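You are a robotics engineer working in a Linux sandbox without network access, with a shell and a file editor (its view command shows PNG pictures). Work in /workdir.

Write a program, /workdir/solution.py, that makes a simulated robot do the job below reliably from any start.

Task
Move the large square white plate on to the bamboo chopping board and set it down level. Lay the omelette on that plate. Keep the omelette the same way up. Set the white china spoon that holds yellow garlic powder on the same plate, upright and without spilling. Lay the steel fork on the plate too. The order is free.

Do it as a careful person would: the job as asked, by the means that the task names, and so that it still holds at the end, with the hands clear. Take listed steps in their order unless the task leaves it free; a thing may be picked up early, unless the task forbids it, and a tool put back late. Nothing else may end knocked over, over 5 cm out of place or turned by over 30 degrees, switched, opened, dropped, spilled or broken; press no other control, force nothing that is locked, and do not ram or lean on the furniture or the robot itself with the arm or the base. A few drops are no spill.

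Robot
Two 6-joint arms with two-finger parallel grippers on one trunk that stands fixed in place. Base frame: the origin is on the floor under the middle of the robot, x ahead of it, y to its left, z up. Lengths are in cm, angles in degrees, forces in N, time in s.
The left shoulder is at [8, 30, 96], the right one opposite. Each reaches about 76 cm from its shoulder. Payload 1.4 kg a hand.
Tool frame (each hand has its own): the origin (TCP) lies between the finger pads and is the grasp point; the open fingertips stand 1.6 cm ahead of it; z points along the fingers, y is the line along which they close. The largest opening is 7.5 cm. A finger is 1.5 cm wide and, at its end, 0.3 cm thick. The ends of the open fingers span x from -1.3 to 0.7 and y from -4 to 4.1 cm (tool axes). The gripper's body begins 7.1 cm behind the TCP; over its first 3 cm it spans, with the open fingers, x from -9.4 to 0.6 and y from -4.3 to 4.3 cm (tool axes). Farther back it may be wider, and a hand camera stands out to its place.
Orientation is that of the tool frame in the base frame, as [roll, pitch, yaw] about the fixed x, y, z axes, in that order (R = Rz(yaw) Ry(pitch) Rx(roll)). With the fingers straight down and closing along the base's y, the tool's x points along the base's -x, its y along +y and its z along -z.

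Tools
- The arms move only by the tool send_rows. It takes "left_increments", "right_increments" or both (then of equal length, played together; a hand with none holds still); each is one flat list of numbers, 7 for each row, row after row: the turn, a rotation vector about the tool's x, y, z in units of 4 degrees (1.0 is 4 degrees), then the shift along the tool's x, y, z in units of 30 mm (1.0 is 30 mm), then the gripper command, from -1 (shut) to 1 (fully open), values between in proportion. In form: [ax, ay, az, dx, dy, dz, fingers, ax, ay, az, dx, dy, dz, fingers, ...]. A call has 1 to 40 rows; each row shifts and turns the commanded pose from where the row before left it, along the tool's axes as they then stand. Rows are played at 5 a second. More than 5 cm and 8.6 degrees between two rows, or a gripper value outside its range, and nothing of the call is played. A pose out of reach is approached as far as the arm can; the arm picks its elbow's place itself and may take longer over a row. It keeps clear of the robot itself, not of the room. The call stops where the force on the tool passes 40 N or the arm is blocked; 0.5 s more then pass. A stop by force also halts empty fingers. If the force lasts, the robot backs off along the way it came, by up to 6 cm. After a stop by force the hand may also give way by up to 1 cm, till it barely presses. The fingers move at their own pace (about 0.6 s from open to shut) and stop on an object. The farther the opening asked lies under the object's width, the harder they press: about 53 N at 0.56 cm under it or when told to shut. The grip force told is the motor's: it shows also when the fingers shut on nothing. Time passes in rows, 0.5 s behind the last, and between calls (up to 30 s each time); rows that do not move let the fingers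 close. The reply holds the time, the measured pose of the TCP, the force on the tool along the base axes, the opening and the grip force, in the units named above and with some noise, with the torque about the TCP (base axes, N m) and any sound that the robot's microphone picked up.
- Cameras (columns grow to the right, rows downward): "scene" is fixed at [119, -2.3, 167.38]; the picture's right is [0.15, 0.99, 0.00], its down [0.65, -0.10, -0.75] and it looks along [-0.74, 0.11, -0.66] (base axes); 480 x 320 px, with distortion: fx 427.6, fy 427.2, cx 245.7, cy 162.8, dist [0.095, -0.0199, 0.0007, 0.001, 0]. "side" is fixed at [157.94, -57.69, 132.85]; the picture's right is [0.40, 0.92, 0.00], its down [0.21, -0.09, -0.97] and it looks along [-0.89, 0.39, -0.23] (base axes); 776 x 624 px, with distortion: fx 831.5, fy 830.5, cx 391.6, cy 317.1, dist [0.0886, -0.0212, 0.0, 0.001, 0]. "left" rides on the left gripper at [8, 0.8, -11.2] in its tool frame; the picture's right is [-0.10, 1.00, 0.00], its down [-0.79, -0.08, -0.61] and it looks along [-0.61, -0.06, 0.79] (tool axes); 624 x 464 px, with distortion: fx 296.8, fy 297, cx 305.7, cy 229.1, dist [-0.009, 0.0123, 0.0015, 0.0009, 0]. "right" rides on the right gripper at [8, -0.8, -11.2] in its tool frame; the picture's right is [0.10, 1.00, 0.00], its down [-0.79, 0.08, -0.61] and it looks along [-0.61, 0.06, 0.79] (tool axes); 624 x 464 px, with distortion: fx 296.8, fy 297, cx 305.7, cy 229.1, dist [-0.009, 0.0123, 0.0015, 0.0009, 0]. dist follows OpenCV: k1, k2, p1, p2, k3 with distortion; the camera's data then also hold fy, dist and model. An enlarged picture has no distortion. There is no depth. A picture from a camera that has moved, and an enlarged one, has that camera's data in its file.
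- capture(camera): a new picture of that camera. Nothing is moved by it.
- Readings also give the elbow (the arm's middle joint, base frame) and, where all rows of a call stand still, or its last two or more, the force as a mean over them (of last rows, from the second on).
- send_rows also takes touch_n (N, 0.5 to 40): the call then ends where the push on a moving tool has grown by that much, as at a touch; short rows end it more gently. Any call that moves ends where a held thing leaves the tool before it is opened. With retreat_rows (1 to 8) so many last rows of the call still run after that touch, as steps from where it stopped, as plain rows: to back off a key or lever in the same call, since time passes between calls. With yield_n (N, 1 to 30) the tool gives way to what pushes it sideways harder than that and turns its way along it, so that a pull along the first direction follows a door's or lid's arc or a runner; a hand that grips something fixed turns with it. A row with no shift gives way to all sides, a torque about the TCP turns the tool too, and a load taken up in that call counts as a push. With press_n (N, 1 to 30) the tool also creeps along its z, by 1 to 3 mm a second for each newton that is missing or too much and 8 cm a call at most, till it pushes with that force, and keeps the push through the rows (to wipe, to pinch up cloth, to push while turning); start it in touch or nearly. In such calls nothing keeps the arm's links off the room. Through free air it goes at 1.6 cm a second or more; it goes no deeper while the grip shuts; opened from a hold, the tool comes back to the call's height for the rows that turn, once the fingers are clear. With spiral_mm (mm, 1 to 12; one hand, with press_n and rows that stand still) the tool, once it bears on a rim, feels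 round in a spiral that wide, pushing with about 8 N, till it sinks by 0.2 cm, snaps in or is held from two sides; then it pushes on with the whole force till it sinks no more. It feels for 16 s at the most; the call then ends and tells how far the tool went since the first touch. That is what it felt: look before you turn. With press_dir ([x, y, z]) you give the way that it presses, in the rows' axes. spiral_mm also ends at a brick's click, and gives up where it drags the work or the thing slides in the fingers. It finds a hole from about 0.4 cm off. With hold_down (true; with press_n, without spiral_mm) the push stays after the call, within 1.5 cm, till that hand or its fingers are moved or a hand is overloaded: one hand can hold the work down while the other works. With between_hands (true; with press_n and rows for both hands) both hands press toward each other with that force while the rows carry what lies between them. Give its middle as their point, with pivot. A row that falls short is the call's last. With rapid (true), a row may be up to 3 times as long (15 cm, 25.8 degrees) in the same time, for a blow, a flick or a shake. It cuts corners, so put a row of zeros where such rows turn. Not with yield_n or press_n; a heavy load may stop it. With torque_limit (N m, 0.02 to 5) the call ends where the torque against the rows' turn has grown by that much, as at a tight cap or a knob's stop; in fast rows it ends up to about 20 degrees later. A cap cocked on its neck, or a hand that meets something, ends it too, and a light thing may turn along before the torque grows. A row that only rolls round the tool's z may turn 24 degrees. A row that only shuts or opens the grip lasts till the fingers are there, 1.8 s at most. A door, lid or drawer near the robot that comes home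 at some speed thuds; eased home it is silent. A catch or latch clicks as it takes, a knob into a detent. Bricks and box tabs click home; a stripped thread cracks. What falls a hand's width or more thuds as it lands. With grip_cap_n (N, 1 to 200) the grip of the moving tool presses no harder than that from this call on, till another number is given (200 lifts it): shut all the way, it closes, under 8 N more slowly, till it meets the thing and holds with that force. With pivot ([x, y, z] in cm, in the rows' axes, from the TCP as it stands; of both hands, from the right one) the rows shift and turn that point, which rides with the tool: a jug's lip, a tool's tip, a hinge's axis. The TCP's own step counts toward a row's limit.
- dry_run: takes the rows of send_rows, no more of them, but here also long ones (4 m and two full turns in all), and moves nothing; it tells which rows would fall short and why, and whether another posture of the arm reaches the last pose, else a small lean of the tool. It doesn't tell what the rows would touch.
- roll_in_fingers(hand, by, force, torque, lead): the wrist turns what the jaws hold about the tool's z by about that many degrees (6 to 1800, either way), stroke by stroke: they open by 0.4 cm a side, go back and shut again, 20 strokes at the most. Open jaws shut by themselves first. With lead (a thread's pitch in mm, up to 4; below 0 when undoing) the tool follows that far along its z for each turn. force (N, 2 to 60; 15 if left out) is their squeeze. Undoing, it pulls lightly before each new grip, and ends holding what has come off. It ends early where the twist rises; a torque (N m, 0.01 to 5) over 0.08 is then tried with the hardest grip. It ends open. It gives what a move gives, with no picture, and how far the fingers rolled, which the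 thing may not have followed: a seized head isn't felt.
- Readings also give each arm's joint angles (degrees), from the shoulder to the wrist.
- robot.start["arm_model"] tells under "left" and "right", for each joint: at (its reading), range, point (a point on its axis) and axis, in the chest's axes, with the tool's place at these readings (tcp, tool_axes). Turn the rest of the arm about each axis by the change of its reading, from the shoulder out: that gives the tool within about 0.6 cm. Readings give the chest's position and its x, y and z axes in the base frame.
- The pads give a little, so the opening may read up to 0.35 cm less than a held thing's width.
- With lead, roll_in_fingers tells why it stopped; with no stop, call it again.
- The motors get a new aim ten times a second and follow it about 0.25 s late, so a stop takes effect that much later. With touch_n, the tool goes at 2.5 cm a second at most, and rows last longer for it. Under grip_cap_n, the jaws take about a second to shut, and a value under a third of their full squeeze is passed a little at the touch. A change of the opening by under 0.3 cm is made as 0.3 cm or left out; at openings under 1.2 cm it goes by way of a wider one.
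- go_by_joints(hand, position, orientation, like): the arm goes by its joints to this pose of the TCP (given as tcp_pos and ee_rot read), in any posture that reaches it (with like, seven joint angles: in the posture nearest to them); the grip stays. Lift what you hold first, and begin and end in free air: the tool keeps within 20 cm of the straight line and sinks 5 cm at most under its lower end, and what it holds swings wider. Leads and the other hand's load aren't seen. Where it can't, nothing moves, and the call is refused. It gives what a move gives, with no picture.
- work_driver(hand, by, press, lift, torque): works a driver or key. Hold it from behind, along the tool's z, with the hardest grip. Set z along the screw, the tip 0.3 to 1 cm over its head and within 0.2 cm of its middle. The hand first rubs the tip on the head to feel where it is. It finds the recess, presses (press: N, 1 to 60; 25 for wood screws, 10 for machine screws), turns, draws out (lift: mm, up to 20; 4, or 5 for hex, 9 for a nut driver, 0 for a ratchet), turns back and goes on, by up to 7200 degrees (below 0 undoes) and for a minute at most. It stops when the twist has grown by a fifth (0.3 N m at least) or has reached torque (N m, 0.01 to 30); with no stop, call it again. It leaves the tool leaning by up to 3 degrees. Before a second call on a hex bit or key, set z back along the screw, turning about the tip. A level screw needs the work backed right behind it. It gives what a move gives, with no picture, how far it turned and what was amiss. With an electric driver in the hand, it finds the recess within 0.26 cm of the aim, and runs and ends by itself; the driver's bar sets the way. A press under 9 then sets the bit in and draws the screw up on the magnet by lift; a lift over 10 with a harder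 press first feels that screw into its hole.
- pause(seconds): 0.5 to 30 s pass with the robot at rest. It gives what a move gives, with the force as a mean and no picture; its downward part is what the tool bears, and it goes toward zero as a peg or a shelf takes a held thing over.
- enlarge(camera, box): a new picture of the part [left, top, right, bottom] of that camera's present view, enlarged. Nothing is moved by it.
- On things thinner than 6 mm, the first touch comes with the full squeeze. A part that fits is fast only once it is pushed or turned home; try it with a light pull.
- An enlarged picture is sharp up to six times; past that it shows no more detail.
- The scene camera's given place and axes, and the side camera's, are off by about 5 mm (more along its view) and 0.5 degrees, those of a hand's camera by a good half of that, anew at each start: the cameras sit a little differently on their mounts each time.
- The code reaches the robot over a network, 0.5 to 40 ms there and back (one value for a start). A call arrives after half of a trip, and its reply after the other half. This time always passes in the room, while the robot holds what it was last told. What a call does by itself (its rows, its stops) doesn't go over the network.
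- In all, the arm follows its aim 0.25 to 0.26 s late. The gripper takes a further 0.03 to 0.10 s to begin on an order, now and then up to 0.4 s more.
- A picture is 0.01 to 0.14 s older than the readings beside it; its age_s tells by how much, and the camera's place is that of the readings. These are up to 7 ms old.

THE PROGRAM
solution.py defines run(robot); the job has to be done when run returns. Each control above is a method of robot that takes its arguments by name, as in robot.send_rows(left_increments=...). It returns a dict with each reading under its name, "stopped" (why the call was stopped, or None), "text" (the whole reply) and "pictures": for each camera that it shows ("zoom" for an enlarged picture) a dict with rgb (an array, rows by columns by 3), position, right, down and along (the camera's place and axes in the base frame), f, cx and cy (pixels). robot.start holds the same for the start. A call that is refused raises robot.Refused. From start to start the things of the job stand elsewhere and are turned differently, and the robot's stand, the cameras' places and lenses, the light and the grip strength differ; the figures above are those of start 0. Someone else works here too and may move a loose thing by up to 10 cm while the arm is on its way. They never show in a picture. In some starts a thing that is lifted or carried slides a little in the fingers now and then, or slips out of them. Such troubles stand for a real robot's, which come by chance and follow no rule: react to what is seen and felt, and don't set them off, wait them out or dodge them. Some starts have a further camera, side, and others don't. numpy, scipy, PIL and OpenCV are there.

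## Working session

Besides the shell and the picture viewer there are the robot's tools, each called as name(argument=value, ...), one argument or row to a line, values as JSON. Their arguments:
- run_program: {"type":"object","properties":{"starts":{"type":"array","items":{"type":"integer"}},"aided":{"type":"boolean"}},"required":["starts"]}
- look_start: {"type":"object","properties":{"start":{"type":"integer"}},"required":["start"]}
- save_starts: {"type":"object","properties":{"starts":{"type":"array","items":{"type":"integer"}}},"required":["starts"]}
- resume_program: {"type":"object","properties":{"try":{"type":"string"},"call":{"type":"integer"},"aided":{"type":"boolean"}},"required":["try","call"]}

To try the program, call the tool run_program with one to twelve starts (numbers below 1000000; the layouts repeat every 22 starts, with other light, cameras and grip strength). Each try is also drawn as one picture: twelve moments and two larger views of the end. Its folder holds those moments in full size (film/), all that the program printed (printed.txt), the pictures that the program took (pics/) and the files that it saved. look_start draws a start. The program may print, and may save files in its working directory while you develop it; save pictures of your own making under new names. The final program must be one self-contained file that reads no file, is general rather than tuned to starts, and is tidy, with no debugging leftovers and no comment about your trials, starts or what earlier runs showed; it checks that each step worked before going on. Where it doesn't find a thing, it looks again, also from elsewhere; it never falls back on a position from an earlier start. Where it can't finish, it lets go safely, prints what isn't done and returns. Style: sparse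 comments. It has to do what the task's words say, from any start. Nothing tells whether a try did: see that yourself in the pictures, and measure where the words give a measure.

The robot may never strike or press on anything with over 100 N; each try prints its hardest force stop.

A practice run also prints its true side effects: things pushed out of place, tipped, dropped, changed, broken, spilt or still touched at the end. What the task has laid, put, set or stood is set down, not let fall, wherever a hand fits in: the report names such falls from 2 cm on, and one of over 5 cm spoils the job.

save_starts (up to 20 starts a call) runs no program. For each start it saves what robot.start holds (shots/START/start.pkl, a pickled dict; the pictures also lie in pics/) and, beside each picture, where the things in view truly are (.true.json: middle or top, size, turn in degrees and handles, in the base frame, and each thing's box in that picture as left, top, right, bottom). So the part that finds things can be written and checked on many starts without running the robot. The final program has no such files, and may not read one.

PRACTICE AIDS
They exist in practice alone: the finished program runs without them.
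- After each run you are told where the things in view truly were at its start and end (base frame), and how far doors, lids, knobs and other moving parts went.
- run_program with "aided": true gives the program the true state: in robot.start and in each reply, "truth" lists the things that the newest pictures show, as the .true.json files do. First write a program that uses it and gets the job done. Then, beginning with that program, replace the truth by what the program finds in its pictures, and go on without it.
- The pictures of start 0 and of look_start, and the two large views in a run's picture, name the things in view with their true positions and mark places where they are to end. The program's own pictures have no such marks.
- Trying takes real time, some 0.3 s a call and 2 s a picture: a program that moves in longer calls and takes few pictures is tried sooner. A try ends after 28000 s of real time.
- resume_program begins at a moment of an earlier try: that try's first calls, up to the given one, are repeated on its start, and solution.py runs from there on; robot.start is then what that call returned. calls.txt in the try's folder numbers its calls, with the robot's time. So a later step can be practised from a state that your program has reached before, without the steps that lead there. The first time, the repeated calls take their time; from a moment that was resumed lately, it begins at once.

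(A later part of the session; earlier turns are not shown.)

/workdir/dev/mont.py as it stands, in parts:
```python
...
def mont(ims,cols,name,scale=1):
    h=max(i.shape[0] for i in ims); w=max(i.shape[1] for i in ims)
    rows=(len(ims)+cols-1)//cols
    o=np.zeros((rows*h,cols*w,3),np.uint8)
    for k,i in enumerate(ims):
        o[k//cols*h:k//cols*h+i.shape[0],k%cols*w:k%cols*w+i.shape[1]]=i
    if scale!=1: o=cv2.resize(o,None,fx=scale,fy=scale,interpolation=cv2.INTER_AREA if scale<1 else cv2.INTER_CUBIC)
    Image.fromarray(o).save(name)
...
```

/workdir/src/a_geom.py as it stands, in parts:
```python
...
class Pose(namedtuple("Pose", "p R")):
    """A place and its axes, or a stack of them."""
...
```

```bash
cd /workdir; cat src/b_shapes.py src/c_vision.py
```

```text
# ---------------------------------------------------------------- the things' shapes
# Each has its origin on what it stands on, and x along its length.

COUNTER = 90.0
BOARD_HALF, BOARD_CORNER, BOARD_HEIGHT, BOARD_BEVEL = np.array([14.9, 10.6]), 1.3, 1.75, 0.25
PLATE_HALF, PLATE_CORNER, PLATE_HEIGHT = 12.35, 9.8, 2.5
WELL_RADIUS, WELL_HEIGHT = 6.2, 0.5
FORK_X = [-9.75, -9.0, -7.5, 0.0, 1.6, 2.8, 4.2, 5.6, 6.5, 8.0, 9.75]
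FORK_Z = [0.3, 0.15, 0.2, 0.95, 1.1, 0.95, 0.4, 0.1, 0.25, 0.95, 2.15]
FORK_HALF = [0.45, 0.65, 0.63, 0.38, 0.35, 0.5, 1.1, 1.25, 1.25, 1.15, 1.0]
SPOON_BOWL, SPOON_POWDER, SPOON_RIM = np.array([2.65, 2.05]), np.array([2.15, 1.62]), 1.35
HANDLE_X, HANDLE_Z, HANDLE_HALF = [-6.3, -5.9, -4.3, -3.2, -2.3], [2.85, 2.65, 2.15, 1.7, 1.4], [0.3, 0.65, 0.65, 0.8, 1.1]
OMELETTE_HALF = np.array([5.8, 2.9])


def board_distance(x, y):
    d = np.stack([np.abs(x), np.abs(y)], -1) - BOARD_HALF + BOARD_CORNER
    return np.linalg.norm(np.maximum(d, 0), axis=-1) + np.minimum(d.max(-1), 0) - BOARD_CORNER


def plate_distance(x, y):
    bulge = PLATE_HALF - PLATE_CORNER
    radius = (PLATE_CORNER ** 2 + bulge ** 2) / (2 * bulge)
    far, near = np.maximum(np.abs(x), np.abs(y)), np.minimum(np.abs(x), np.abs(y))
    return np.hypot(far + radius - PLATE_HALF, near) - radius


def plate_top(x, y):
    inner = np.maximum(np.hypot(x, y) - WELL_RADIUS, 0)
    share = inner / (inner + np.maximum(-plate_distance(x, y), 1e-6))
    return WELL_HEIGHT + (PLATE_HEIGHT - WELL_HEIGHT) * share


def oval_distance(x, y, half):
    k = np.hypot(x / half[0], y / half[1]) + 1e-6
    return (k - 1) * k / (np.hypot(x / half[0] ** 2, y / half[1] ** 2) + 1e-6 / half[1])


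def strip_distance(x, y, stations, half):
    return np.maximum(np.abs(y) - np.interp(x, stations, half), np.maximum(stations[0] - x, x - stations[-1]))


def omelette_distance(x, y):
    a, b = OMELETTE_HALF
    radius = (a * a + b * b) / (2 * b)
    return (np.hypot(x, np.abs(y) + radius - b) - radius + oval_distance(x, y, OMELETTE_HALF)) / 2


def spoon_distance(x, y):
    return np.minimum(oval_distance(x, y, SPOON_BOWL), strip_distance(x, y, HANDLE_X, HANDLE_HALF))


def fork_distance(x, y):
    return strip_distance(x, y, FORK_X, FORK_HALF)


def outline(distance, step):
    """Evenly spaced points round a shape, anticlockwise, and their outward normals."""
    axis = np.arange(-16, 16, 0.05)
    inside = (distance(*np.meshgrid(axis, axis)) < 0).astype(np.uint8)
    line = axis[cv2.findContours(inside, cv2.RETR_EXTERNAL, cv2.CHAIN_APPROX_NONE)[0][0][::-1, 0]]
    way = np.r_[0, np.cumsum(np.linalg.norm(np.diff(line, axis=0), axis=1))]
    points = line[np.searchsorted(way, np.arange(0, way[-1], step))]
    normals = np.stack([distance(*(points + d).T) - distance(*(points - d).T) for d in np.eye(2) * 0.05], 1)
    normals /= np.linalg.norm(normals, axis=1, keepdims=True)
    return points - normals * distance(*points.T)[:, None], normals


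def patch(distance, height, feature, weight, low, high, step):
    """Marks where the distance from the shape lies between low and high."""
    axis = np.arange(-round(18 / step), round(18 / step) + 1) * step
    x, y = combinations(axis, axis)
    keep = (distance(x, y) > low) & (distance(x, y) < high)
    return [(a, b, float(height(a, b)), feature, weight / keep.sum()) for a, b in zip(x[keep], y[keep])]


def contour(distance, height, weight, step, keep=lambda x, y: True):
    """Marks along the outline; their feature is the direction across the edge."""
    marks = [(x, y, float(height(x, y)), np.degrees(np.arctan2(n[1], n[0])))
             for (x, y), n in zip(*outline(distance, step)) if keep(x, y)]
    return [mark + (weight / len(marks),) for mark in marks]


def level(z):
    return lambda x, y: z


def spoon_top(x, y):
    return np.interp(x, HANDLE_X, HANDLE_Z)


def fork_top(x, y):
    return np.interp(x, FORK_X, FORK_Z)


def powder_distance(x, y):
    return oval_distance(x, y, SPOON_POWDER)


# A mark is (x, y, z, what is to be seen there, weight); the weights' sizes add up to one.
Shape = namedtuple("Shape", "name distance top marks period step size")

BOARD = Shape("board", board_distance, level(BOARD_HEIGHT),
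              patch(board_distance, level(1.0), "yellow", 0.15, -20, -3, 3.0)
              + patch(board_distance, level(1.0), "yellow", 0.35, -1.7, 0, 1.5)
              + patch(board_distance, level(1.0), "yellow", -0.5, 0.5, 2.2, 1.5), 180, 0.6, 18.3)
PLATE = Shape("plate", plate_distance, plate_top, contour(plate_distance, level(PLATE_HEIGHT - 0.1), 1.0, 0.6),
              90, 0.25, 13.9)
OMELETTE = Shape("omelette", omelette_distance, level(2.3),
                 patch(omelette_distance, level(1.2), "yellow", 0.35, -1.0, 0, 0.5)
                 + patch(omelette_distance, level(1.2), "toasted", 0.3, -9, -0.7, 0.8)
                 + patch(omelette_distance, level(1.2), "yellow", -0.35, 0.1, 1.1, 0.5), 180, 0.3, 5.8)
SPOON = Shape("spoon", spoon_distance, spoon_top,
              patch(powder_distance, level(1.1), "yellow", 0.25, -9, 0, 0.4)
              + patch(powder_distance, level(1.1), "toasted", -0.1, -9, -0.5, 0.6)
              + patch(powder_distance, level(1.1), "yellow", -0.25, 0.1, 0.7, 0.4)
              + contour(spoon_distance, spoon_top, 0.15, 0.4, lambda x, y: x > -2.3)
              + contour(spoon_distance, spoon_top, 0.25, 0.3, lambda x, y: x <= -2.3), 360, 0.2, 6.4)
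FORK = Shape("fork", fork_distance, fork_top,
             patch(fork_distance, fork_top, "steel", 0.4, -9, 0, 0.45)
             + patch(fork_distance, fork_top, "steel", -0.3, 0.45, 1.1, 0.6)
             + contour(fork_distance, fork_top, 0.3, 0.5), 360, 0.25, 9.8)


# ---------------------------------------------------------------- seeing

def yellowness(rgb):
    warm = np.minimum(rgb[..., 0], rgb[..., 1])
    return (warm - rgb[..., 2]) / (warm + rgb[..., 2] + 20)


def sample(image, pixels):
    pixels = np.clip(pixels, -9, 9999).astype(np.float32)
    return cv2.remap(image, pixels, None, cv2.INTER_LINEAR, borderMode=cv2.BORDER_REPLICATE)


class View:
    """A picture without distortion, its camera's pose, and where nothing hides the counter."""

    def __init__(self, picture):
        self.f, self.centre = picture["f"], np.array([picture["cx"], picture["cy"]])
        axes = np.array([picture["right"], picture["down"], picture["along"]]).T
        self.given = self.pose = Pose(np.array(picture["position"], float), turn(turn_of(axes)))
        self.rgb = picture["rgb"].astype(np.float32)
        self.free = np.zeros(self.rgb.shape[:2], np.float32)
        self.free[2:-2, 2:-2] = 1
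        if picture.get("dist") is not None:
            lens = [np.array([[self.f, 0, self.centre[0]], [0, fy, self.centre[1]], [0, 0, 1]])
                    for fy in (picture.get("fy", self.f), self.f)]
            pixels = cv2.initUndistortRectifyMap(lens[0], np.array(picture["dist"], float), None, lens[1],
                                                 self.free.shape[::-1], cv2.CV_32FC2)[0]
            self.rgb, self.free = sample(self.rgb, pixels), sample(self.free, pixels)
            self.free[[0, -1]] = self.free[:, [0, -1]] = 0
        self.rgb = cv2.GaussianBlur(self.rgb, (0, 0), 0.6)
        self.grey = self.rgb.mean(2)
        self.yellow = yellowness(self.rgb)
        bright = self.grey >= np.median(self.grey)
        self.cast = np.percentile(self.yellow[bright], 20)

    def project(self, points, pose=None):
        seen = (pose or self.pose).local(points)
        return self.f * seen[..., :2] / np.maximum(seen[..., 2:], 0.3) + self.centre

    def shadow(self, points, margin):
        """The pixels that a convex body covers."""
        mask = np.zeros(self.free.shape, np.uint8)
        points = points[self.pose.local(points)[:, 2] > 0.5]
        if len(points) > 2:
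            hull = cv2.convexHull(self.project(points).round().astype(np.int32))
            cv2.fillConvexPoly(mask, hull, 1)
            cv2.polylines(mask, [hull], True, 1, 2 * margin + 1)
        return mask > 0

    def hide(self, bodies, margin=4):
        for points in bodies:
            self.free[self.shadow(points, margin)] = 0

    def features(self, points, step):
        """What the picture shows on a grid of points, from -1 to 1, and how much that counts."""
        pixels = self.project(points)
        stretch = [np.linalg.norm(np.gradient(pixels, axis=a), axis=2) for a in (0, 1)]
        trust = sample(self.free, pixels) * np.minimum(np.sqrt(stretch[0] * stretch[1]), 2.0) ** 0.5
        rgb = cv2.GaussianBlur(sample(self.rgb, pixels), (0, 0), 0.7)
        trust = cv2.erode(trust.astype(np.float32), np.ones((3, 3)))
        yellow = np.clip((yellowness(rgb) - self.cast - 0.07) / 0.04, -1, 1)
        red = (rgb[..., 0] - rgb[..., 1]) / (rgb[..., 0] + rgb[..., 1] + 20)
        blur = lambda a, cm: cv2.GaussianBlur(a, (0, 0), cm / step)
        mottle = blur(np.abs(red - blur(red, 0.5)), 0.4)
        grey = rgb.mean(2)
        ground = cv2.medianBlur(grey.astype(np.uint8), 2 * round(2.2 / step) + 1)
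        streak = np.abs(grey - ground) / (ground + 20.0)
        slope_x, slope_y = np.gradient(np.log(grey + 20))
        slope = slope_x + 1j * slope_y
        return {"yellow": yellow,
                "toasted": np.clip(mottle / 0.008 - 1.5, -1, 1),
                "steel": np.clip(streak / 0.07, 0, 2) * (yellow < 0) - 1,
                "edge": slope ** 2 / (np.abs(slope) ** 2 + 0.006 ** 2)}, trust


def search(shape, views, ground, low, high, step, yaws):
    """The pose between two corners that best explains the views, and its score (at most 1)."""
    pad = int((shape.size + 2.5) / step)
    xs, ys = (np.arange(a - pad * step, b + (pad + 0.5) * step, step) for a, b in zip(low, high))
    x, y = np.meshgrid(xs, ys, indexing="ij")
    floor = ground(x, y)
    marks = [(np.array(m[:2]), round(m[2] / (2 * step)), m[3], m[4]) for m in shape.marks]
    layers = {}
    for height in {m[1] for m in marks}:
        z = np.mean([m[2] for m, k in zip(shape.marks, marks) if k[1] == height])
        seen = [view.features(np.stack([x, y, floor + z], -1), step) for view in views]
        total = np.maximum(sum(trust for _, trust in seen), 0.3)
        layers[height] = {key: sum(f[key] * trust for f, trust in seen) / total for key in seen[0][0]}
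        edge = layers[height]["edge"]
        layers[height]["edge"] = edge.real.astype(np.float32), edge.imag.astype(np.float32)
    rows, columns = len(xs) - 2 * pad, len(ys) - 2 * pad
    best, pose = -np.inf, None
    for yaw in yaws:
        score = np.zeros((rows, columns), np.float32)
        spin = rot("z", yaw)[:2, :2] / step
        for place, height, feature, weight in marks:
            i, j = pad + np.rint(spin @ place).astype(int)
            window = slice(i, i + rows), slice(j, j + columns)
            if isinstance(feature, str):
                score += np.float32(weight) * layers[height][feature][window]
            else:
                double = np.radians(2 * (feature + yaw))
                for part, share in zip(layers[height]["edge"], (np.cos(double), np.sin(double))):
                    score += np.float32(weight * share) * part[window]
        i, j = np.unravel_index(score.argmax(), score.shape)
        if score[i, j] > best:
            best, pose = float(score[i, j]), flat_pose(xs[i + pad], ys[j + pad], floor[i + pad, j + pad], yaw)
    return pose, best


def find(shape, views, ground, low, high):
    stride = np.degrees(1.3 * shape.step / shape.size)
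    stride = max(stride, 3.0)
    rough, score = search(shape, views, ground, low, high, shape.step, np.arange(0, shape.period, stride))
    fine, _ = search(shape, views, level(rough.p[2]) if False else lambda x, y: np.full(x.shape, rough.p[2]),
                     rough.p[:2] - 2.5 * shape.step, rough.p[:2] + 2.5 * shape.step,
                     shape.step / 2.5, rough.yaw + np.linspace(-1.5, 1.5, 13) * stride)
    return fine, score


def board_silhouette(board, eye):
    """Points on the board's outline as seen from the eye, and the outline's direction there."""
    points, normals = BOARD_OUTLINE
    eye = board.local(eye)
    facing = ((eye[:2] - points) * normals).sum(1)
    rise = eye[2] - BOARD_HEIGHT / 2
    out, up = np.stack([np.full(len(points), rise), -facing]) / np.hypot(rise, facing)
    z = np.where(facing > 0, BOARD_BEVEL, BOARD_HEIGHT - BOARD_BEVEL) + BOARD_BEVEL * up
    return (np.c_[points - normals * BOARD_BEVEL * (1 - out[:, None]), z],
            np.c_[-normals[:, 1], normals[:, 0], 0 * z])


BOARD_OUTLINE = outline(board_distance, 0.6)


def jacobian(function, x, step=1e-3):
    base = function(x)
    return np.stack([(function(x + step * e) - base) / step for e in np.eye(len(x))], -1)


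class Fit:
    """Parameters with a prior, fitted to the board's outline in one picture after another."""

    def __init__(self, mean, spread):
        self.mean, self.spread = np.array(mean, float), np.array(spread, float)
        self.x, self.cov, self.terms = self.mean.copy(), np.diag(self.spread ** 2), []

    def solve(self, terms, x, scale=1.0):
        def residuals(x):
            miss = np.concatenate([term(x) for term in terms])
            soft = np.sign(miss) * scale * np.sqrt(np.log1p((miss / scale) ** 2))
            return np.r_[soft / 2.5, (x - self.mean) / self.spread]

        result = least_squares(residuals, x, x_scale=self.spread, max_nfev=12, ftol=1e-4)
        return result.x, np.linalg.inv(result.jac.T @ result.jac)

    def add(self, term):
        self.terms.append(term)
        self.x, self.cov = self.solve(self.terms, self.x)

    def add_outline(self, view, poses):
        """poses(x) gives camera and board. Tells whether the outline was seen."""
        def pixels(x, points):
            camera, board = poses(x)
            return view.project(board.carry(points), camera)

        x = self.x
        for reach in (70, 25, 10, 5, 3):
            camera, board = poses(x)
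            points, along = board_silhouette(board, camera.p)
            at = pixels(x, points)
            normals = (pixels(x, points + 0.05 * along) - at) @ [[0, 1], [-1, 0]]
            normals /= np.linalg.norm(normals, axis=1, keepdims=True) + 1e-9
            offsets = np.arange(-reach - 1, reach + 1.1, 0.5)
            lines = at[:, None] + offsets[:, None] * normals[:, None]
            yellow, free = sample(view.yellow, lines), sample(view.free, lines) > 0.99
            free = free[:, :-4] & free[:, 4:]
            drop = (yellow[:, :-4] - yellow[:, 4:]) * free
            offsets = offsets[2:-2]
            if reach > 20:
                x = self.guess(x, lambda x: (pixels(x, points) * normals).sum(1), drop, offsets, reach)
                continue
            rows, peak = np.arange(len(at)), drop.argmax(1).clip(1, len(offsets) - 2)
            before, top, after = (drop[rows, peak + k] for k in (-1, 0, 1))
            found = (top > 0.035) & (top >= np.maximum(before, after)) & free.all(1)
            if found.sum() < 40:
                return False
            shift = offsets[peak] + 0.25 * (before - after) / np.minimum(before - 2 * top + after, -1e-6)
            edge, normals, points = (at + shift[:, None] * normals)[found], normals[found], points[found]

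            def term(x, edge=edge, normals=normals, points=points):
                return ((pixels(x, points) - edge) * normals).sum(1)

            x, cov = self.solve(self.terms + [term], x, reach / 3)
        if (np.abs(term(x)) < 1.5).sum() < max(40, 0.65 * free.all(1).sum()):
            return False
        self.terms.append(term)
        self.x, self.cov = x, cov
        return True

    def guess(self, x, across, drop, offsets, reach):
        """The likely parameters that put most of the outline on edges."""
        trials = np.random.default_rng(0).multivariate_normal(0 * x, self.cov, 6000) * reach / 60
        trials[0] = 0
        shifts = trials @ jacobian(across, x).T
        near = ndimage.gaussian_filter1d(np.clip(drop, 0, 0.1), reach / 6, axis=1)
        index = np.rint((shifts - offsets[0]) * 2).clip(0, len(offsets) - 1).astype(int)
        near[:, [0, -1]] = 0
        return x + trials[near[np.arange(len(near)), index].sum(1).argmax()]
```

```bash
cd /workdir; cat src/d_arm.py src/e_job.py; cat dev/exp4.py dev/tp.py dev/lib.py dev/build.py dev/mont.py
```

```text
# ---------------------------------------------------------------- one arm

SAG = np.array([0.0, 0.06, -0.06, 0.39, 1.1, 1.1])  # degrees per N m that the motors do not read
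SWING_PLAY = 0.14
FRICTION_LAG = np.array([0.2, 0.4, 0.4, 0.3, 0.35, 0.25])
# Joint offsets, shift and tilt of the mount, shift and turn of the camera.
ERROR_MEAN = [0, 0.15, 0.7, 0, 0, 0, 0, 0, -0.3, 0, -1.05, 0, 0, 0, 0, 0, 0]
ERROR_SPREAD = [1, 0.6, 0.8, 3, 3, 3, 1.6, 1.3, 0.6, 0.6, 0.6, 0.3, 0.3, 0.3, 0.3, 0.3, 0.3]
TIP_MARKS = np.array([[0.62, -3.93, 1.6], [0.62, 3.93, 1.6]])


class Stopped(Trouble):
    """The robot cut a move short."""


def eased(count):
    t = np.arange(1, count + 1) / count
    return t - np.sin(2 * np.pi * t) / (4 * np.pi)


def between(start, end, t):
    return Pose(start.p + t * (end.p - start.p), turn(t * turn_of(end.R @ start.R.T)) @ start.R)


def apart(a, b):
    return np.linalg.norm(a.p - b.p), np.linalg.norm(turn_of(a.R @ b.R.T))


class Arm:
    """Poses are true ones; joint angles are the motors'."""

    def __init__(self, robot, hand):
        self.robot, self.hand = robot, hand
        self.read(robot.start)
        self.aim, self.bias, self.gap = self.reading, np.zeros(6), FULL_OPENING
        self.mount = self.reading.inverse() @ View(robot.start["pictures"][hand]).given
        self.errors = Fit(ERROR_MEAN, ERROR_SPREAD)
        self.load = 0.0, np.zeros(3)
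        self.calibrated = False

    def read(self, reply):
        self.reply = reply
        self.reading = Pose(np.array(reply[self.hand + "_tcp_pos"], float),
                            Rotation.from_euler("xyz", reply[self.hand + "_ee_rot"], degrees=True).as_matrix())
        self.q = joints(self.hand, self.reading)
        self.opening = reply[self.hand + "_opening"]

    def sag(self, q):
        bones, tool = skeleton(self.hand, q), forward(self.hand, q)
        swung = rot("z", q[0])
        axes = [UP, swung[:, 1], swung[:, 1], swung[:, 1], (tool.R @ rot("z", -q[5]))[:, 0], tool.R[:, 2]]
        weights = np.array([14.4, 9.6, 4.6, 3.9, 7.4, self.load[0]])
        places = np.vstack([(bones[:-1] + bones[1:]) / 2, bones[-1], tool.carry(np.array([[-4.2, 0, -10.5], self.load[1]]))])
        torques = [np.cross(weights[first:] @ (places[first:] - bones[pivot]), -UP) @ axis / 100
                   for axis, pivot, first in zip(axes, (0, 0, 1, 2, 3, 3), (0, 0, 1, 2, 4, 4))]
        return SAG * torques

    def footing(self, x):
        tilt = turn([x[9], x[10], 0])
        return Pose(MOUNT[self.hand] + x[6:9] - tilt @ MOUNT[self.hand], tilt)

    def bent(self, q):
        play = -SWING_PLAY * np.sign(joints(self.hand, self.aim)[0] - q[0])
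        return q + self.sag(q) + [play, 0, 0, 0, 0, 0]

    def tool_at(self, bent, x):
        return self.footing(x) @ forward(self.hand, bent + x[:6])

    def lens(self, x):
        return Pose(self.mount.p + x[11:14], turn(x[14:17]) @ self.mount.R)

    @property
    def pose(self):
        return self.tool_at(self.bent(self.q), self.errors.x)

    def pose_at(self, q):
        return self.tool_at(q + self.sag(q), self.errors.x)

    def rough_motors(self, poses):
        return joints(self.hand, self.footing(self.errors.x).inverse() @ poses) - self.errors.x[:6]

    def motors(self, pose):
        q = self.rough_motors(pose)
        return q - self.sag(q)

    def room(self, poses):
        """Degrees left to the nearest joint limit."""
        q = self.rough_motors(poses)
        return np.minimum(slack(q), slack(q + self.errors.x[:6]) + 1)

    def bodies(self):
        bones = skeleton(self.hand, self.q)
        cube = box_points(*[(-5, 5)] * 3)
        links = [np.vstack([a + cube, b + cube]) for a, b in zip(bones[:-1], bones[1:])]
        stalk = np.vstack([box_points((-2, 8), (-1.5, 1.5), (-13.5, -11.5))])
        return links + [self.pose.carry(part) for part in hand_parts(self.opening) + [stalk]]

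    def look(self):
        view = View(self.robot.capture(camera=self.hand)["pictures"][self.hand])
        view.bent = self.bent(joints(self.hand, view.given @ self.mount.inverse()))
        self.place_view(view)
        tool = view.pose @ self.lens(self.errors.x).inverse()
        view.hide([tool.carry(part) for part in hand_parts(self.opening)[:4]], 5 if self.calibrated else 10)
        return view

    def place_view(self, view):
        view.pose = self.tool_at(view.bent, self.errors.x) @ self.lens(self.errors.x)

    def learn_board(self, view, board):
        return self.errors.add_outline(view, lambda x: (self.tool_at(view.bent, x) @ self.lens(x), board))

    def learn_fingertips(self, views):
        """The open fingers are what stays dark in all the views."""
        view, grey, tips = views[0], np.max([v.grey for v in views], 0), []
        for guess in view.project(TIP_MARKS, self.mount):
            x, y = np.meshgrid(guess[0] + np.arange(-22, 22, 0.25), guess[1] + np.arange(-22, 28, 0.25))
            window = sample(grey, np.dstack([x, y]))
            labels, _ = ndimage.label(window < (np.percentile(window, 3) + np.percentile(window, 70)) / 2)
            finger = labels == np.bincount(labels[-1], labels[-1] > 0).argmax()
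            if not labels[-1].any() or finger[0].any():
                return
            top = y[finger].min()
            tips.append([x[finger & (y < top + 2)].mean(), top])
        self.errors.add(lambda x: np.repeat(view.project(TIP_MARKS, self.lens(x)) - tips, 12, 0).ravel())

    def play(self, path, rest=1, **options):
        """Sends the motors through these joint angles."""
        rows, aims, last = [], [], self.aim
        for q in path:
            goal, start = forward(self.hand, q), last
            distance, angle = apart(start, goal)
            count = int(max(distance / 4.5, angle / 8)) + 1
            for k in range(count):
                aims.append(between(start, goal, (k + 1) / count))
                step = last.inverse() @ aims[-1]
                rows.append(np.r_[turn_of(step.R) / 4, step.p / 3])
                last = aims[-1]
        rows += [np.zeros(6)] * rest
        aims += [last] * rest
        fingers = 2 * self.gap / FULL_OPENING - 1
        for first in range(0, len(rows), 40):
            flat = np.concatenate([np.r_[row, fingers] for row in rows[first:first + 40]])
            self.read(self.robot.send_rows(**{self.hand + "_increments": flat.tolist()}, **options))
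            self.aim = aims[first:first + 40][-1]
            if self.reply["stopped"]:
                self.aim, self.bias = self.reading, np.zeros(6)
                raise Stopped(self.reply["stopped"])

    def follow(self, path, **options):
        """Like play, but ahead of the joints' friction and of what they are known to lag."""
        path = np.array(path)
        lead = FRICTION_LAG * np.clip((path - np.vstack([[self.q] * 3, path])[:len(path)]) / 0.3, -1, 1)
        self.play(path + lead + self.bias, **options)
        self.lead = lead[-1]

    def glide(self, goals, pace=2.0, **options):
        """Straight through the goals, at about pace cm a row."""
        path, start = [], self.pose
        for goal in goals:
            distance, angle = apart(start, goal)
            path += [self.motors(between(start, goal, t)) for t in eased(int(max(distance, angle / 2.5) / pace) + 1)]
            start = goal
        if slack(np.array(path)).min() < min(slack(self.q), 0) - 0.5:
            raise Trouble("the way is out of reach")
        self.follow(path, **options)

    def settle(self, goal, within=0.15, tries=3):
        for _ in range(tries):
            distance, angle = apart(self.pose, goal)
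            if distance < within and angle < 8 * within:
                break
            miss = self.motors(goal) - self.q
            lag = joints(self.hand, self.aim) - self.q
            unstick = FRICTION_LAG * np.sign(miss) * (np.abs(miss) > 0.15)
            lag = np.where((lag - self.bias) * unstick < 0, self.bias + unstick, lag)
            self.play([self.q + miss + lag], 1)

    def grip(self, gap, force=None, rest=1):
        self.gap = float(np.clip(gap, 0, FULL_OPENING))
        self.play([], rest, **({"grip_cap_n": force} if force else {}))


# ---------------------------------------------------------------- the job

AREA = np.array([30.0, -50.0]), np.array([72.0, 65.0])
STAND_HEIGHT = 1.8


def ground_at(z):
    return lambda x, y: np.full(np.shape(x), z, np.float32)


class Job:
    def __init__(self, robot):
        self.robot = robot
        self.arms = {hand: Arm(robot, hand) for hand in MOUNT}
        self.scene = View(robot.start["pictures"]["scene"])
        self.at = {}

    # ------------------------------------------------------------ getting about

    def heights(self, points):
        return np.where(points[..., 0] > 24, COUNTER + 5.0, 0)

    def travel(self, arm, goal, pace=4.0):
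        """By the joints, in an arc that clears everything."""
        start, end = arm.q, arm.motors(goal)
        points = np.vstack(hand_parts(arm.gap))
        for lift in range(0, 41, 5):
            def way(t):
                return start + t * (end - start) - [0, lift * np.sin(np.pi * t), 0, 0, 0, 0]

            poses = [arm.pose_at(way(t)) for t in np.linspace(0, 1, 21)]
            room = [(pose.carry(points)[:, 2] - self.heights(pose.carry(points))).min() for pose in poses]
            if min(room) >= min(room[0], room[-1], 2.5) - 0.1:
                break
        steps = np.array([apart(a, b) for a, b in zip(poses, poses[1:])]).max(0) * 20
        arm.follow([way(t) for t in eased(int(1.4 * max(steps[0], steps[1] / 1.8) / pace) + 1)])

    def park(self, arm):
        side = np.sign(MOUNT[arm.hand][1])
        if arm.pose.p[2] < COUNTER:
            arm.glide([Pose(np.r_[arm.pose.p[:2] - [3, 0], COUNTER + 10], arm.pose.R)])
        self.travel(arm, Pose(np.array([21.0, 35 * side, 105]), tool_axes(18 * side, 20)))

    # ------------------------------------------------------------ looking

    def zoom(self, low, high):
        """An enlarged scene picture of that part of the counter."""
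        corners = self.scene.project(box_points(*zip(low, high), (COUNTER, COUNTER + 5)))
        size = np.array(self.scene.free.shape[::-1])
        box = np.r_[corners.min(0).clip(0, size - 40), corners.max(0).clip(40, size)]
        view = View(self.robot.enlarge(camera="scene", box=[int(v) for v in box])["pictures"]["zoom"])
        view.pose = self.scene.pose
        for arm in self.arms.values():
            view.hide(arm.bodies())
        return view

    def plate_body(self):
        rim = np.c_[PLATE_OUTLINE[0] * 1.07, np.full(len(PLATE_OUTLINE[0]), PLATE_HEIGHT + 0.3)]
        return self.at["plate"].carry(np.vstack([rim, rim * [0.9, 0.9, -0.3]]))

    def survey(self):
        whole = self.zoom(*AREA)
        board, score = find(BOARD, [whole], ground_at(COUNTER), *AREA)
        print("board", board.p, board.yaw, score)
        self.at["plate"], score = find(PLATE, [whole], ground_at(COUNTER + STAND_HEIGHT), *AREA)
        print("plate", self.at["plate"].p, self.at["plate"].yaw, score)
        view = self.zoom(board.p[:2] - BOARD.size, board.p[:2] + BOARD.size)
        view.hide([self.plate_body()])

        def poses(x):
            return (Pose(view.given.p + x[:3], turn(x[3:6]) @ view.given.R),
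                    flat_pose(x[6], x[7], COUNTER, x[8]))

        fit = Fit([0] * 6 + [*board.p[:2], board.yaw], [0.5] * 3 + [0.4] * 3 + [0.6, 0.6, 2])
        if not fit.add_outline(view, poses):
            raise Trouble("the board's outline is not to be seen")
        self.scene.pose, self.at["board"] = poses(fit.x)
        print("scene", fit.x)

    def board_views(self, arm, sideways):
        """Hand poses that show the board well, each as unlike the others as can be."""
        board, plate = self.at["board"], self.at["plate"]
        x, y, z, heading, lean, roll = np.hstack([
            combinations(np.arange(24, 53, 4), board.p[1] + np.arange(-30, 31, 5), (101, 104, 108),
                         np.arange(-100, 101, 20), *manner)
            for manner in [((0, 10, 20, 30), (0,))] + [((60, 75), (-90, 90))] * sideways])
        poses = Pose(np.c_[x, y, z], tool_axes(heading, lean) @ rot("z", roll))
        poses = poses.pick(arm.room(poses) > 7)
        hand = poses.carry(np.vstack([PALM[::3], CAMERA[::3]]))
        poses = poses.pick((hand[..., 2].min(1) > COUNTER + 10) & (hand[..., 0].min(1) > 17))
        eyes = poses @ arm.mount
        marks = board.carry(np.c_[BOARD_OUTLINE[0][::4], np.full(len(BOARD_OUTLINE[0][::4]), 0.5)])
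        seen = eyes.inverse().carry(marks)
        u, v = np.moveaxis(seen[..., :2] / np.maximum(seen[..., 2:], 0.1), -1, 0)
        rays = eyes.p[:, None] - marks
        crossing = plate.local(marks + rays * (plate.p[2] + PLATE_HEIGHT - marks[:, 2:]) / rays[..., 2:])
        worth = ((np.abs(u) < 0.92) & (v > -0.66) & (v < 0.2) & ((v < -0.1) | (np.abs(np.abs(u) - 0.45) > 0.2))
                 & (plate_distance(crossing[..., 0], crossing[..., 1]) > 1.5)
                 & (rays[..., 2] > 0.25 * np.linalg.norm(rays, axis=2))).mean(1)
        good = worth > 0.75 * worth.max()
        poses, worth = poses.pick(good), worth[good]
        q = arm.rough_motors(poses) * [1.5, 1, 1, 1, 1, 0.5]
        chosen = [worth.argmax()]
        while True:
            yield poses.pick(chosen[-1])
            chosen.append((np.linalg.norm(q[:, None] - q[chosen], axis=2).min(1) * worth).argmax())

    def calibrate(self, arm, sideways=False):
        views = []
        for goal in itertools.islice(self.board_views(arm, sideways), 12):
            self.travel(arm, goal)
            view = arm.look()
            view.hide([self.plate_body()], 8 if views else 25)
            if arm.learn_board(view, self.at["board"]):
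                views.append(view)
            if len(views) == 6:
                break
        if len(views) < 3:
            raise Trouble(f"the {arm.hand} hand's camera does not see the board")
        arm.learn_fingertips(views)
        arm.calibrated = True
        for view in views:
            arm.place_view(view)
        return views


PLATE_OUTLINE = outline(plate_distance, 0.6)
def run(robot):
    job=Job(robot); T=truth_poses(robot.start['truth']); out={}
    for a in job.arms.values(): job.park(a)
    t=time.time(); job.survey(); print('survey',time.time()-t)
    G=job.at['board']@T['board'].inverse()
    if abs(wrap(G.yaw))>90: G=job.at['board']@flat_pose(0,0,0,180)@T['board'].inverse()
    T={k:G@v for k,v in T.items()}; out['T']={k:tuple(v) for k,v in T.items()}
    out['scene_things']=dump_view(job.zoom((30,15),(70,65))); out['scene_plate']=dump_view(job.zoom(T['plate'].p[:2]-17,T['plate'].p[:2]+17))
    for hand in ('right','left'):
        a=job.arms[hand]; t=time.time()
        vs=job.calibrate(a,hand=='right'); print(hand,len(vs),a.errors.x,[round(float(np.median(np.abs(f(a.errors.x)))),2) for f in a.errors.terms],time.time()-t,a.reply['time'])
        out['cal_'+hand]=[dump_view(v) for v in vs]
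        if hand=='right':
            P=T['plate'].p; out['plate']=[]
            for g in (Pose(P+[-14,-10,11],tool_axes(30,15)),Pose(P+[-12,-17,4],tool_axes(50,70)@rot('z',90)),Pose(P+[-12,-17,4],tool_axes(50,70)@rot('z',-90)),Pose(P+[-8.5,-13,2.7],tool_axes(50,70)@rot('z',-90)),Pose(P+[-12,-17,4],tool_axes(50,70)@rot('z',-90)),Pose(P+[-20,-10,6],tool_axes(0,70)@rot('z',-90)),Pose(P+[-20,-10,1],tool_axes(0,80)@rot('z',-90))):
                if a.room(g)<3: print('no',a.motors(g)); continue
                job.travel(a,g); e=a.pose.p-g.p; a.settle(g); print('  err',e,a.pose.p-g.p); out['plate'].append(dump_view(a.look()))
            v=View(robot.enlarge(camera='right',box=[130,80,500,355])['pictures']['zoom']); v.pose=load_view(out['plate'][-1]).pose; out['plate'].append(dump_view(v))
            a.glide([a.pose.shifted([-2,0,9])])
        else:
            for n in ('omelette','spoon','fork'):
                out[n]=[]
                for hd in (0,60,-60):
                    for ln in (5,10,15,20,25,30,35,40,45):
                        g=Pose(T[n].p+[0,0,8.]-rot('z',hd)[:,0]*1,tool_axes(hd,ln))
                        if a.room(g)>4: break
                    else: continue
                    job.travel(a,g); e=a.pose.p-g.p; a.settle(g); print('  err',e,a.pose.p-g.p); out[n].append(dump_view(a.look()))
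        job.park(a)
    pickle.dump(out,open('log.pkl','wb'))
import pickle,time
np.set_printoptions(precision=2,suppress=True,linewidth=200)
def truth_poses(things):
    t={x['name']:x for x in things}; o={}
    if 'bamboo chopping board' in t: b=t['bamboo chopping board']; o['board']=flat_pose(*b['centre'][:2],b['foot_top_z'][0],b['yaw'])
    if 'square dinner plate' in t: b=t['square dinner plate']; o['plate']=flat_pose(*b['centre'][:2],b['foot_top_z'][0],b['yaw'])
    if 'fork' in t: b=t['fork']; o['fork']=flat_pose(*b['centre'][:2],b['foot_top_z'][0],b['yaw'])
    if 'china garlic spoon' in t: b=t['china garlic spoon']; o['spoon']=flat_pose(*b['centre'][:2],b['foot_top_z'][0],b['yaw'])@flat_pose(1.8,0,0,0)
    if 'omelette' in t:
        b=t['omelette']; c=np.array(b['corners']); d=c[0]-c[2]; o['omelette']=flat_pose(*b['centre'][:2],b['top_z']-2.3,np.degrees(np.arctan2(d[1],d[0])))
    return o
def dump_view(v):
    return dict(f=v.f,centre=v.centre,p=v.pose.p,R=v.pose.R,rgb=v.rgb.round().astype(np.uint8),free=v.free>0.99,cast=v.cast)
def load_view(d):
    v=View.__new__(View); v.f=d['f']; v.centre=d['centre']; v.pose=v.given=Pose(d['p'],d['R']); v.rgb=d['rgb'].astype(np.float32); v.free=d['free'].astype(np.float32)
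    v.grey=v.rgb.mean(2); v.yellow=yellowness(v.rgb); v.cast=d['cast']; return v
import glob,pickle,json,sys,time
sys.path.insert(0,'/workdir/dev')
for _f in sorted(glob.glob('/workdir/src/[a-z]_*.py'))+['/workdir/dev/tp.py']: exec(compile(open(_f).read(),_f,'exec'))
from mont import mont
import glob,sys
src=''.join(open(f).read() for f in sorted(glob.glob('/workdir/src/[a-z]_*.py')))
for f in sys.argv[1:]: src+='\n\n'+open(f).read()
open('/workdir/solution.py','w').write(src)
import pickle,sys,numpy as np,cv2
from PIL import Image
def mont(ims,cols,name,scale=1):
    h=max(i.shape[0] for i in ims); w=max(i.shape[1] for i in ims)
    rows=(len(ims)+cols-1)//cols
    o=np.zeros((rows*h,cols*w,3),np.uint8)
    for k,i in enumerate(ims):
        o[k//cols*h:k//cols*h+i.shape[0],k%cols*w:k%cols*w+i.shape[1]]=i
    if scale!=1: o=cv2.resize(o,None,fx=scale,fy=scale,interpolation=cv2.INTER_AREA if scale<1 else cv2.INTER_CUBIC)
    Image.fromarray(o).save(name)
if __name__=='__main__':
    for g,r in enumerate([range(0,12),range(12,24)]):
        ims=[]
        for s in r:
            im=pickle.load(open(f'shots/{s}/start.pkl','rb'))['pictures']['scene']['rgb'].copy()
            cv2.putText(im,str(s),(5,20),0,0.7,(255,0,0),2)
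            ims.append(im)
        mont(ims,3,f'viz/scenes{g}.png')
```

```bash
cd /workdir; ls runs/007_start4 runs/007_start4/film; cat runs/007_start4/printed.txt; cut -c1-260 runs/007_start4/calls.txt | head -90
```

```text
runs/007_start4:
calls.txt
film
film.png
log.pkl
pics
printed.txt
solution.py

runs/007_start4/film:
00_0s.png
01_14s.png
02_28s.png
03_48s.png
04_60s.png
05_80s.png
06_86s.png
07_98s.png
08_110s.png
09_126s.png
10_143s.png
11_154s.png
board [53.7  17.98 90.  ] 0.7500000000000001 0.8545583486557007
plate [54.83 -7.02 91.8 ] 0.7500000000000001 0.8728688359260559
scene [ 0.08 -0.12  0.23  0.05  0.24 -0.03 53.58 18.15  0.26]
survey 4.086004734039307
right 6 [ 0.38 -0.07  0.83 -6.65 -0.18 -3.14 -3.02  0.09  0.31  0.29 -0.73  0.02  0.12  0.46 -0.31  0.33 -0.15] [0.17, 0.32, 0.59, 0.26, 0.54, 0.65, 0.37] 83.47634172439575 47.9
  err [-0.73  1.9  -0.18] [-0.08  0.07 -0.01]
  err [1.34 1.19 1.14] [0.48 0.33 0.42]
no [  -6.97    0.1   146.36  -16.41  -51.52 -114.77]
  err [1.23 1.4  1.68] [0.11 1.08 1.7 ]
no [  -6.97    0.1   146.36  -16.41  -51.52 -114.77]
  err [ 0.22 -0.42 -0.74] [-1.98 -7.71 -5.15]
  err [ 0.5  -6.69 -0.5 ] [-3.06 -3.59 -3.65]
left 6 [ 0.57 -0.02  1.25 -1.04  2.19 -6.03 -0.47  0.72  0.21  0.06 -0.95 -0.04 -0.52  0.25 -0.16 -0.07 -0.01] [0.19, 0.24, 0.3, 0.2, 0.33, 0.21, 0.28] 45.544373989105225 110.0
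  err [0.14 0.14 0.17] [0.03 0.07 0.06]
  err [-0.01  0.12  0.12] [-0.04  0.08  0.21]
  err [ 0.04 -0.16  0.06] [-0.01 -0.09 -0.06]
  err [ 0.1  -0.31  0.33] [ 0.04 -0.04  0.22]
  err [ 0.04  0.05 -0.47] [-0.01 -0.23  0.84]
  err [-0.04 -0.27 -0.13] [ 0.05 -0.15  0.05]
  err [-0.07  0.04 -0.33] [ 0.03  0.05 -0.14]
1 2.0 s send_rows
2 4.0 s send_rows
3 6.1 s send_rows
4 8.1 s send_rows
5 8.1 s enlarge
6 8.7 s enlarge
7 8.8 s enlarge
8 8.9 s enlarge
9 14.0 s send_rows
10 14.0 s capture
11 19.7 s send_rows
12 19.8 s capture
13 28.4 s send_rows
14 28.4 s capture
15 31.5 s send_rows
16 31.6 s capture
17 39.9 s send_rows
18 39.9 s capture
19 47.9 s send_rows
20 47.9 s capture
21 52.5 s send_rows
22 53.6 s send_rows
23 54.6 s send_rows
24 54.6 s capture
25 60.2 s send_rows
26 61.4 s send_rows
27 62.5 s send_rows
28 63.5 s send_rows
29 63.5 s capture
30 72.2 s send_rows
31 73.3 s send_rows
32 74.5 s send_rows
33 75.4 s send_rows
34 76.4 s send_rows
35 76.4 s capture
36 79.6 s send_rows
37 80.8 s send_rows
38 82.3 s send_rows
39 84.1 s send_rows
40 84.1 s capture
41 85.5 s send_rows
42 86.7 s send_rows
43 88.0 s send_rows
44 89.2 s send_rows
45 89.2 s capture
46 89.3 s enlarge
47 90.3 s send_rows
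48 91.1 s send_rows
49 94.3 s send_rows
50 94.3 s capture
51 98.1 s send_rows
52 98.1 s capture
53 100.3 s send_rows
54 100.3 s capture
55 103.9 s send_rows
56 103.9 s capture
57 106.7 s send_rows
58 106.8 s capture
59 110.0 s send_rows
60 110.1 s capture
61 113.1 s send_rows
62 114.1 s send_rows
63 114.1 s capture
64 117.3 s send_rows
65 118.3 s send_rows
66 119.2 s send_rows
67 120.2 s send_rows
68 120.2 s capture
69 126.0 s send_rows
70 127.0 s send_rows
71 127.0 s capture
72 130.5 s send_rows
73 131.4 s send_rows
74 132.3 s send_rows
75 133.3 s send_rows
76 133.3 s capture
77 136.8 s send_rows
78 137.7 s send_rows
79 138.6 s send_rows
80 139.6 s send_rows
81 139.6 s capture
82 143.2 s send_rows
83 144.2 s send_rows
84 145.1 s send_rows
85 146.1 s send_rows
86 146.1 s capture
87 149.3 s send_rows
88 150.3 s send_rows
89 150.3 s capture
90 153.9 s send_rows
```

View /workdir/runs/007_start4/film.png

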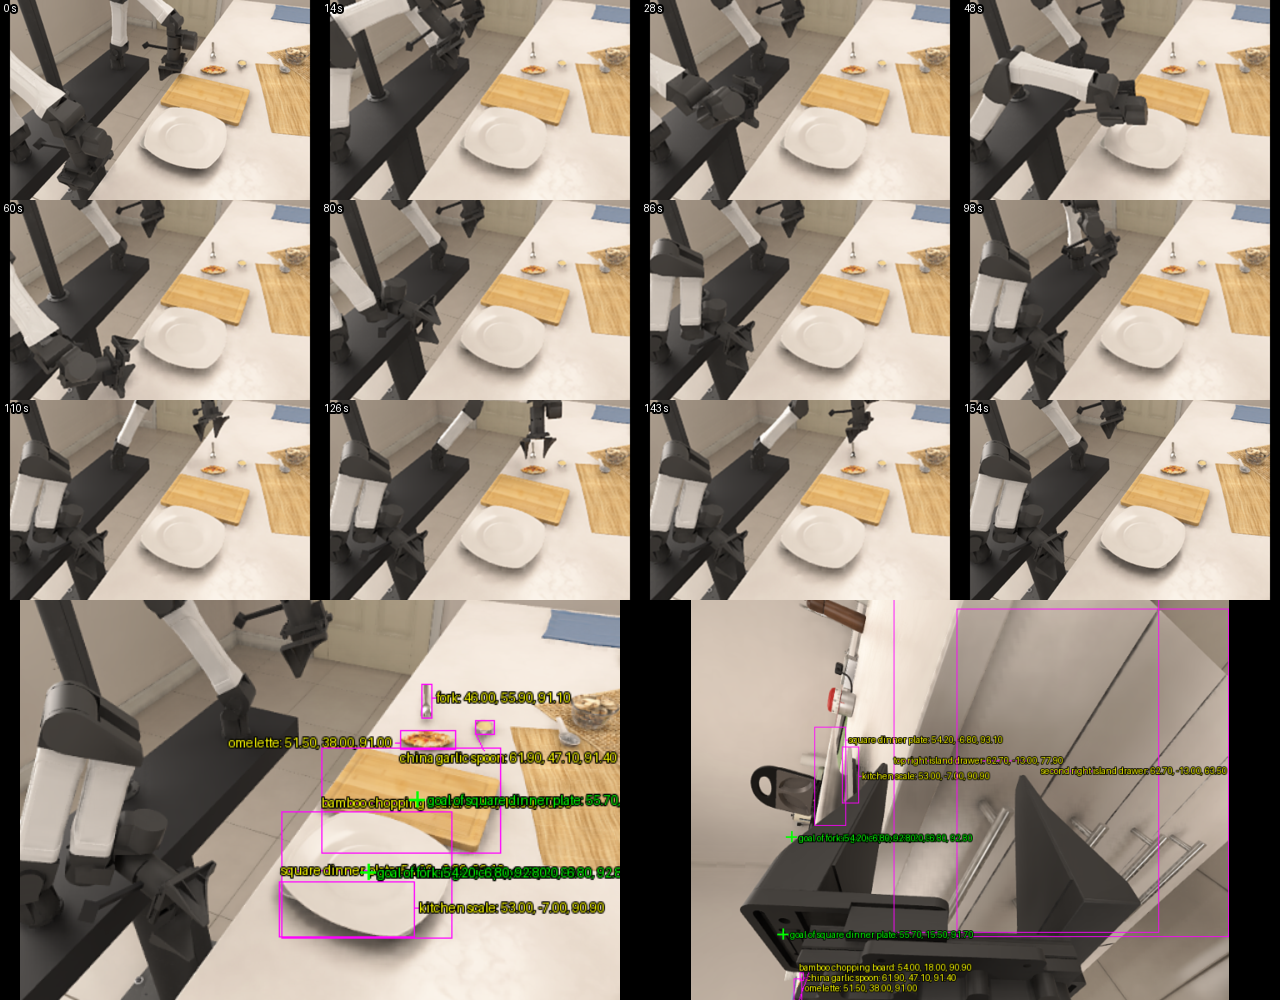

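```bash
cd /workdir; cat > dev/v12.py <<'E'
from lib import *
L=pickle.load(open('runs/007_start4/log.pkl','rb'))
mont([d['rgb'] for d in L['plate']],3,'viz/a.png',0.8)
mont([d['rgb'] for k in ('omelette','spoon','fork') for d in L[k]],3,'viz/b.png',0.8)
for d in L['plate']: print(d['p'])
print({k:(v[0],Pose(*v).yaw) for k,v in L['T'].items()})
E
python3 dev/v12.py; ls runs/007_start4/pics | head -50
```

```text
[ 31.83 -22.78 110.96]
[ 30.38 -26.55  98.54]
[ 46.18 -31.68 100.27]
[ 22.07 -30.36  98.43]
[ 21.66 -28.29  93.6 ]
[ 21.66 -28.29  93.6 ]
{'board': (array([53.58, 18.15, 90.  ]), np.float64(0.2584323927534512)), 'plate': (array([54.69, -6.85, 91.8 ]), np.float64(-89.74156760724655)), 'fork': (array([45.41, 56.01, 90.  ]), np.float64(-73.74156760724655)), 'spoon': (array([61.12, 49.07, 90.  ]), np.float64(97.25843239275345)), 'omelette': (array([50.99, 38.14, 90.  ]), np.float64(22.961274515966284))}
000_left.json
000_left.png
000_right.json
000_right.png
000_scene.json
000_scene.png
000_side.json
000_side.png
006_zoom.json
006_zoom.png
007_zoom.json
007_zoom.png
008_zoom.json
008_zoom.png
009_zoom.json
009_zoom.png
012_right.json
012_right.png
015_right.json
015_right.png
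018_right.json
018_right.png
020_right.json
020_right.png
023_right.json
023_right.png
026_right.json
026_right.png
031_right.json
031_right.png
037_right.json
037_right.png
044_right.json
044_right.png
050_right.json
050_right.png
056_right.json
056_right.png
057_zoom.json
057_zoom.png
062_left.json
062_left.png
065_left.json
065_left.png
067_left.json
067_left.png
070_left.json
070_left.png
072_left.json
072_left.png
```

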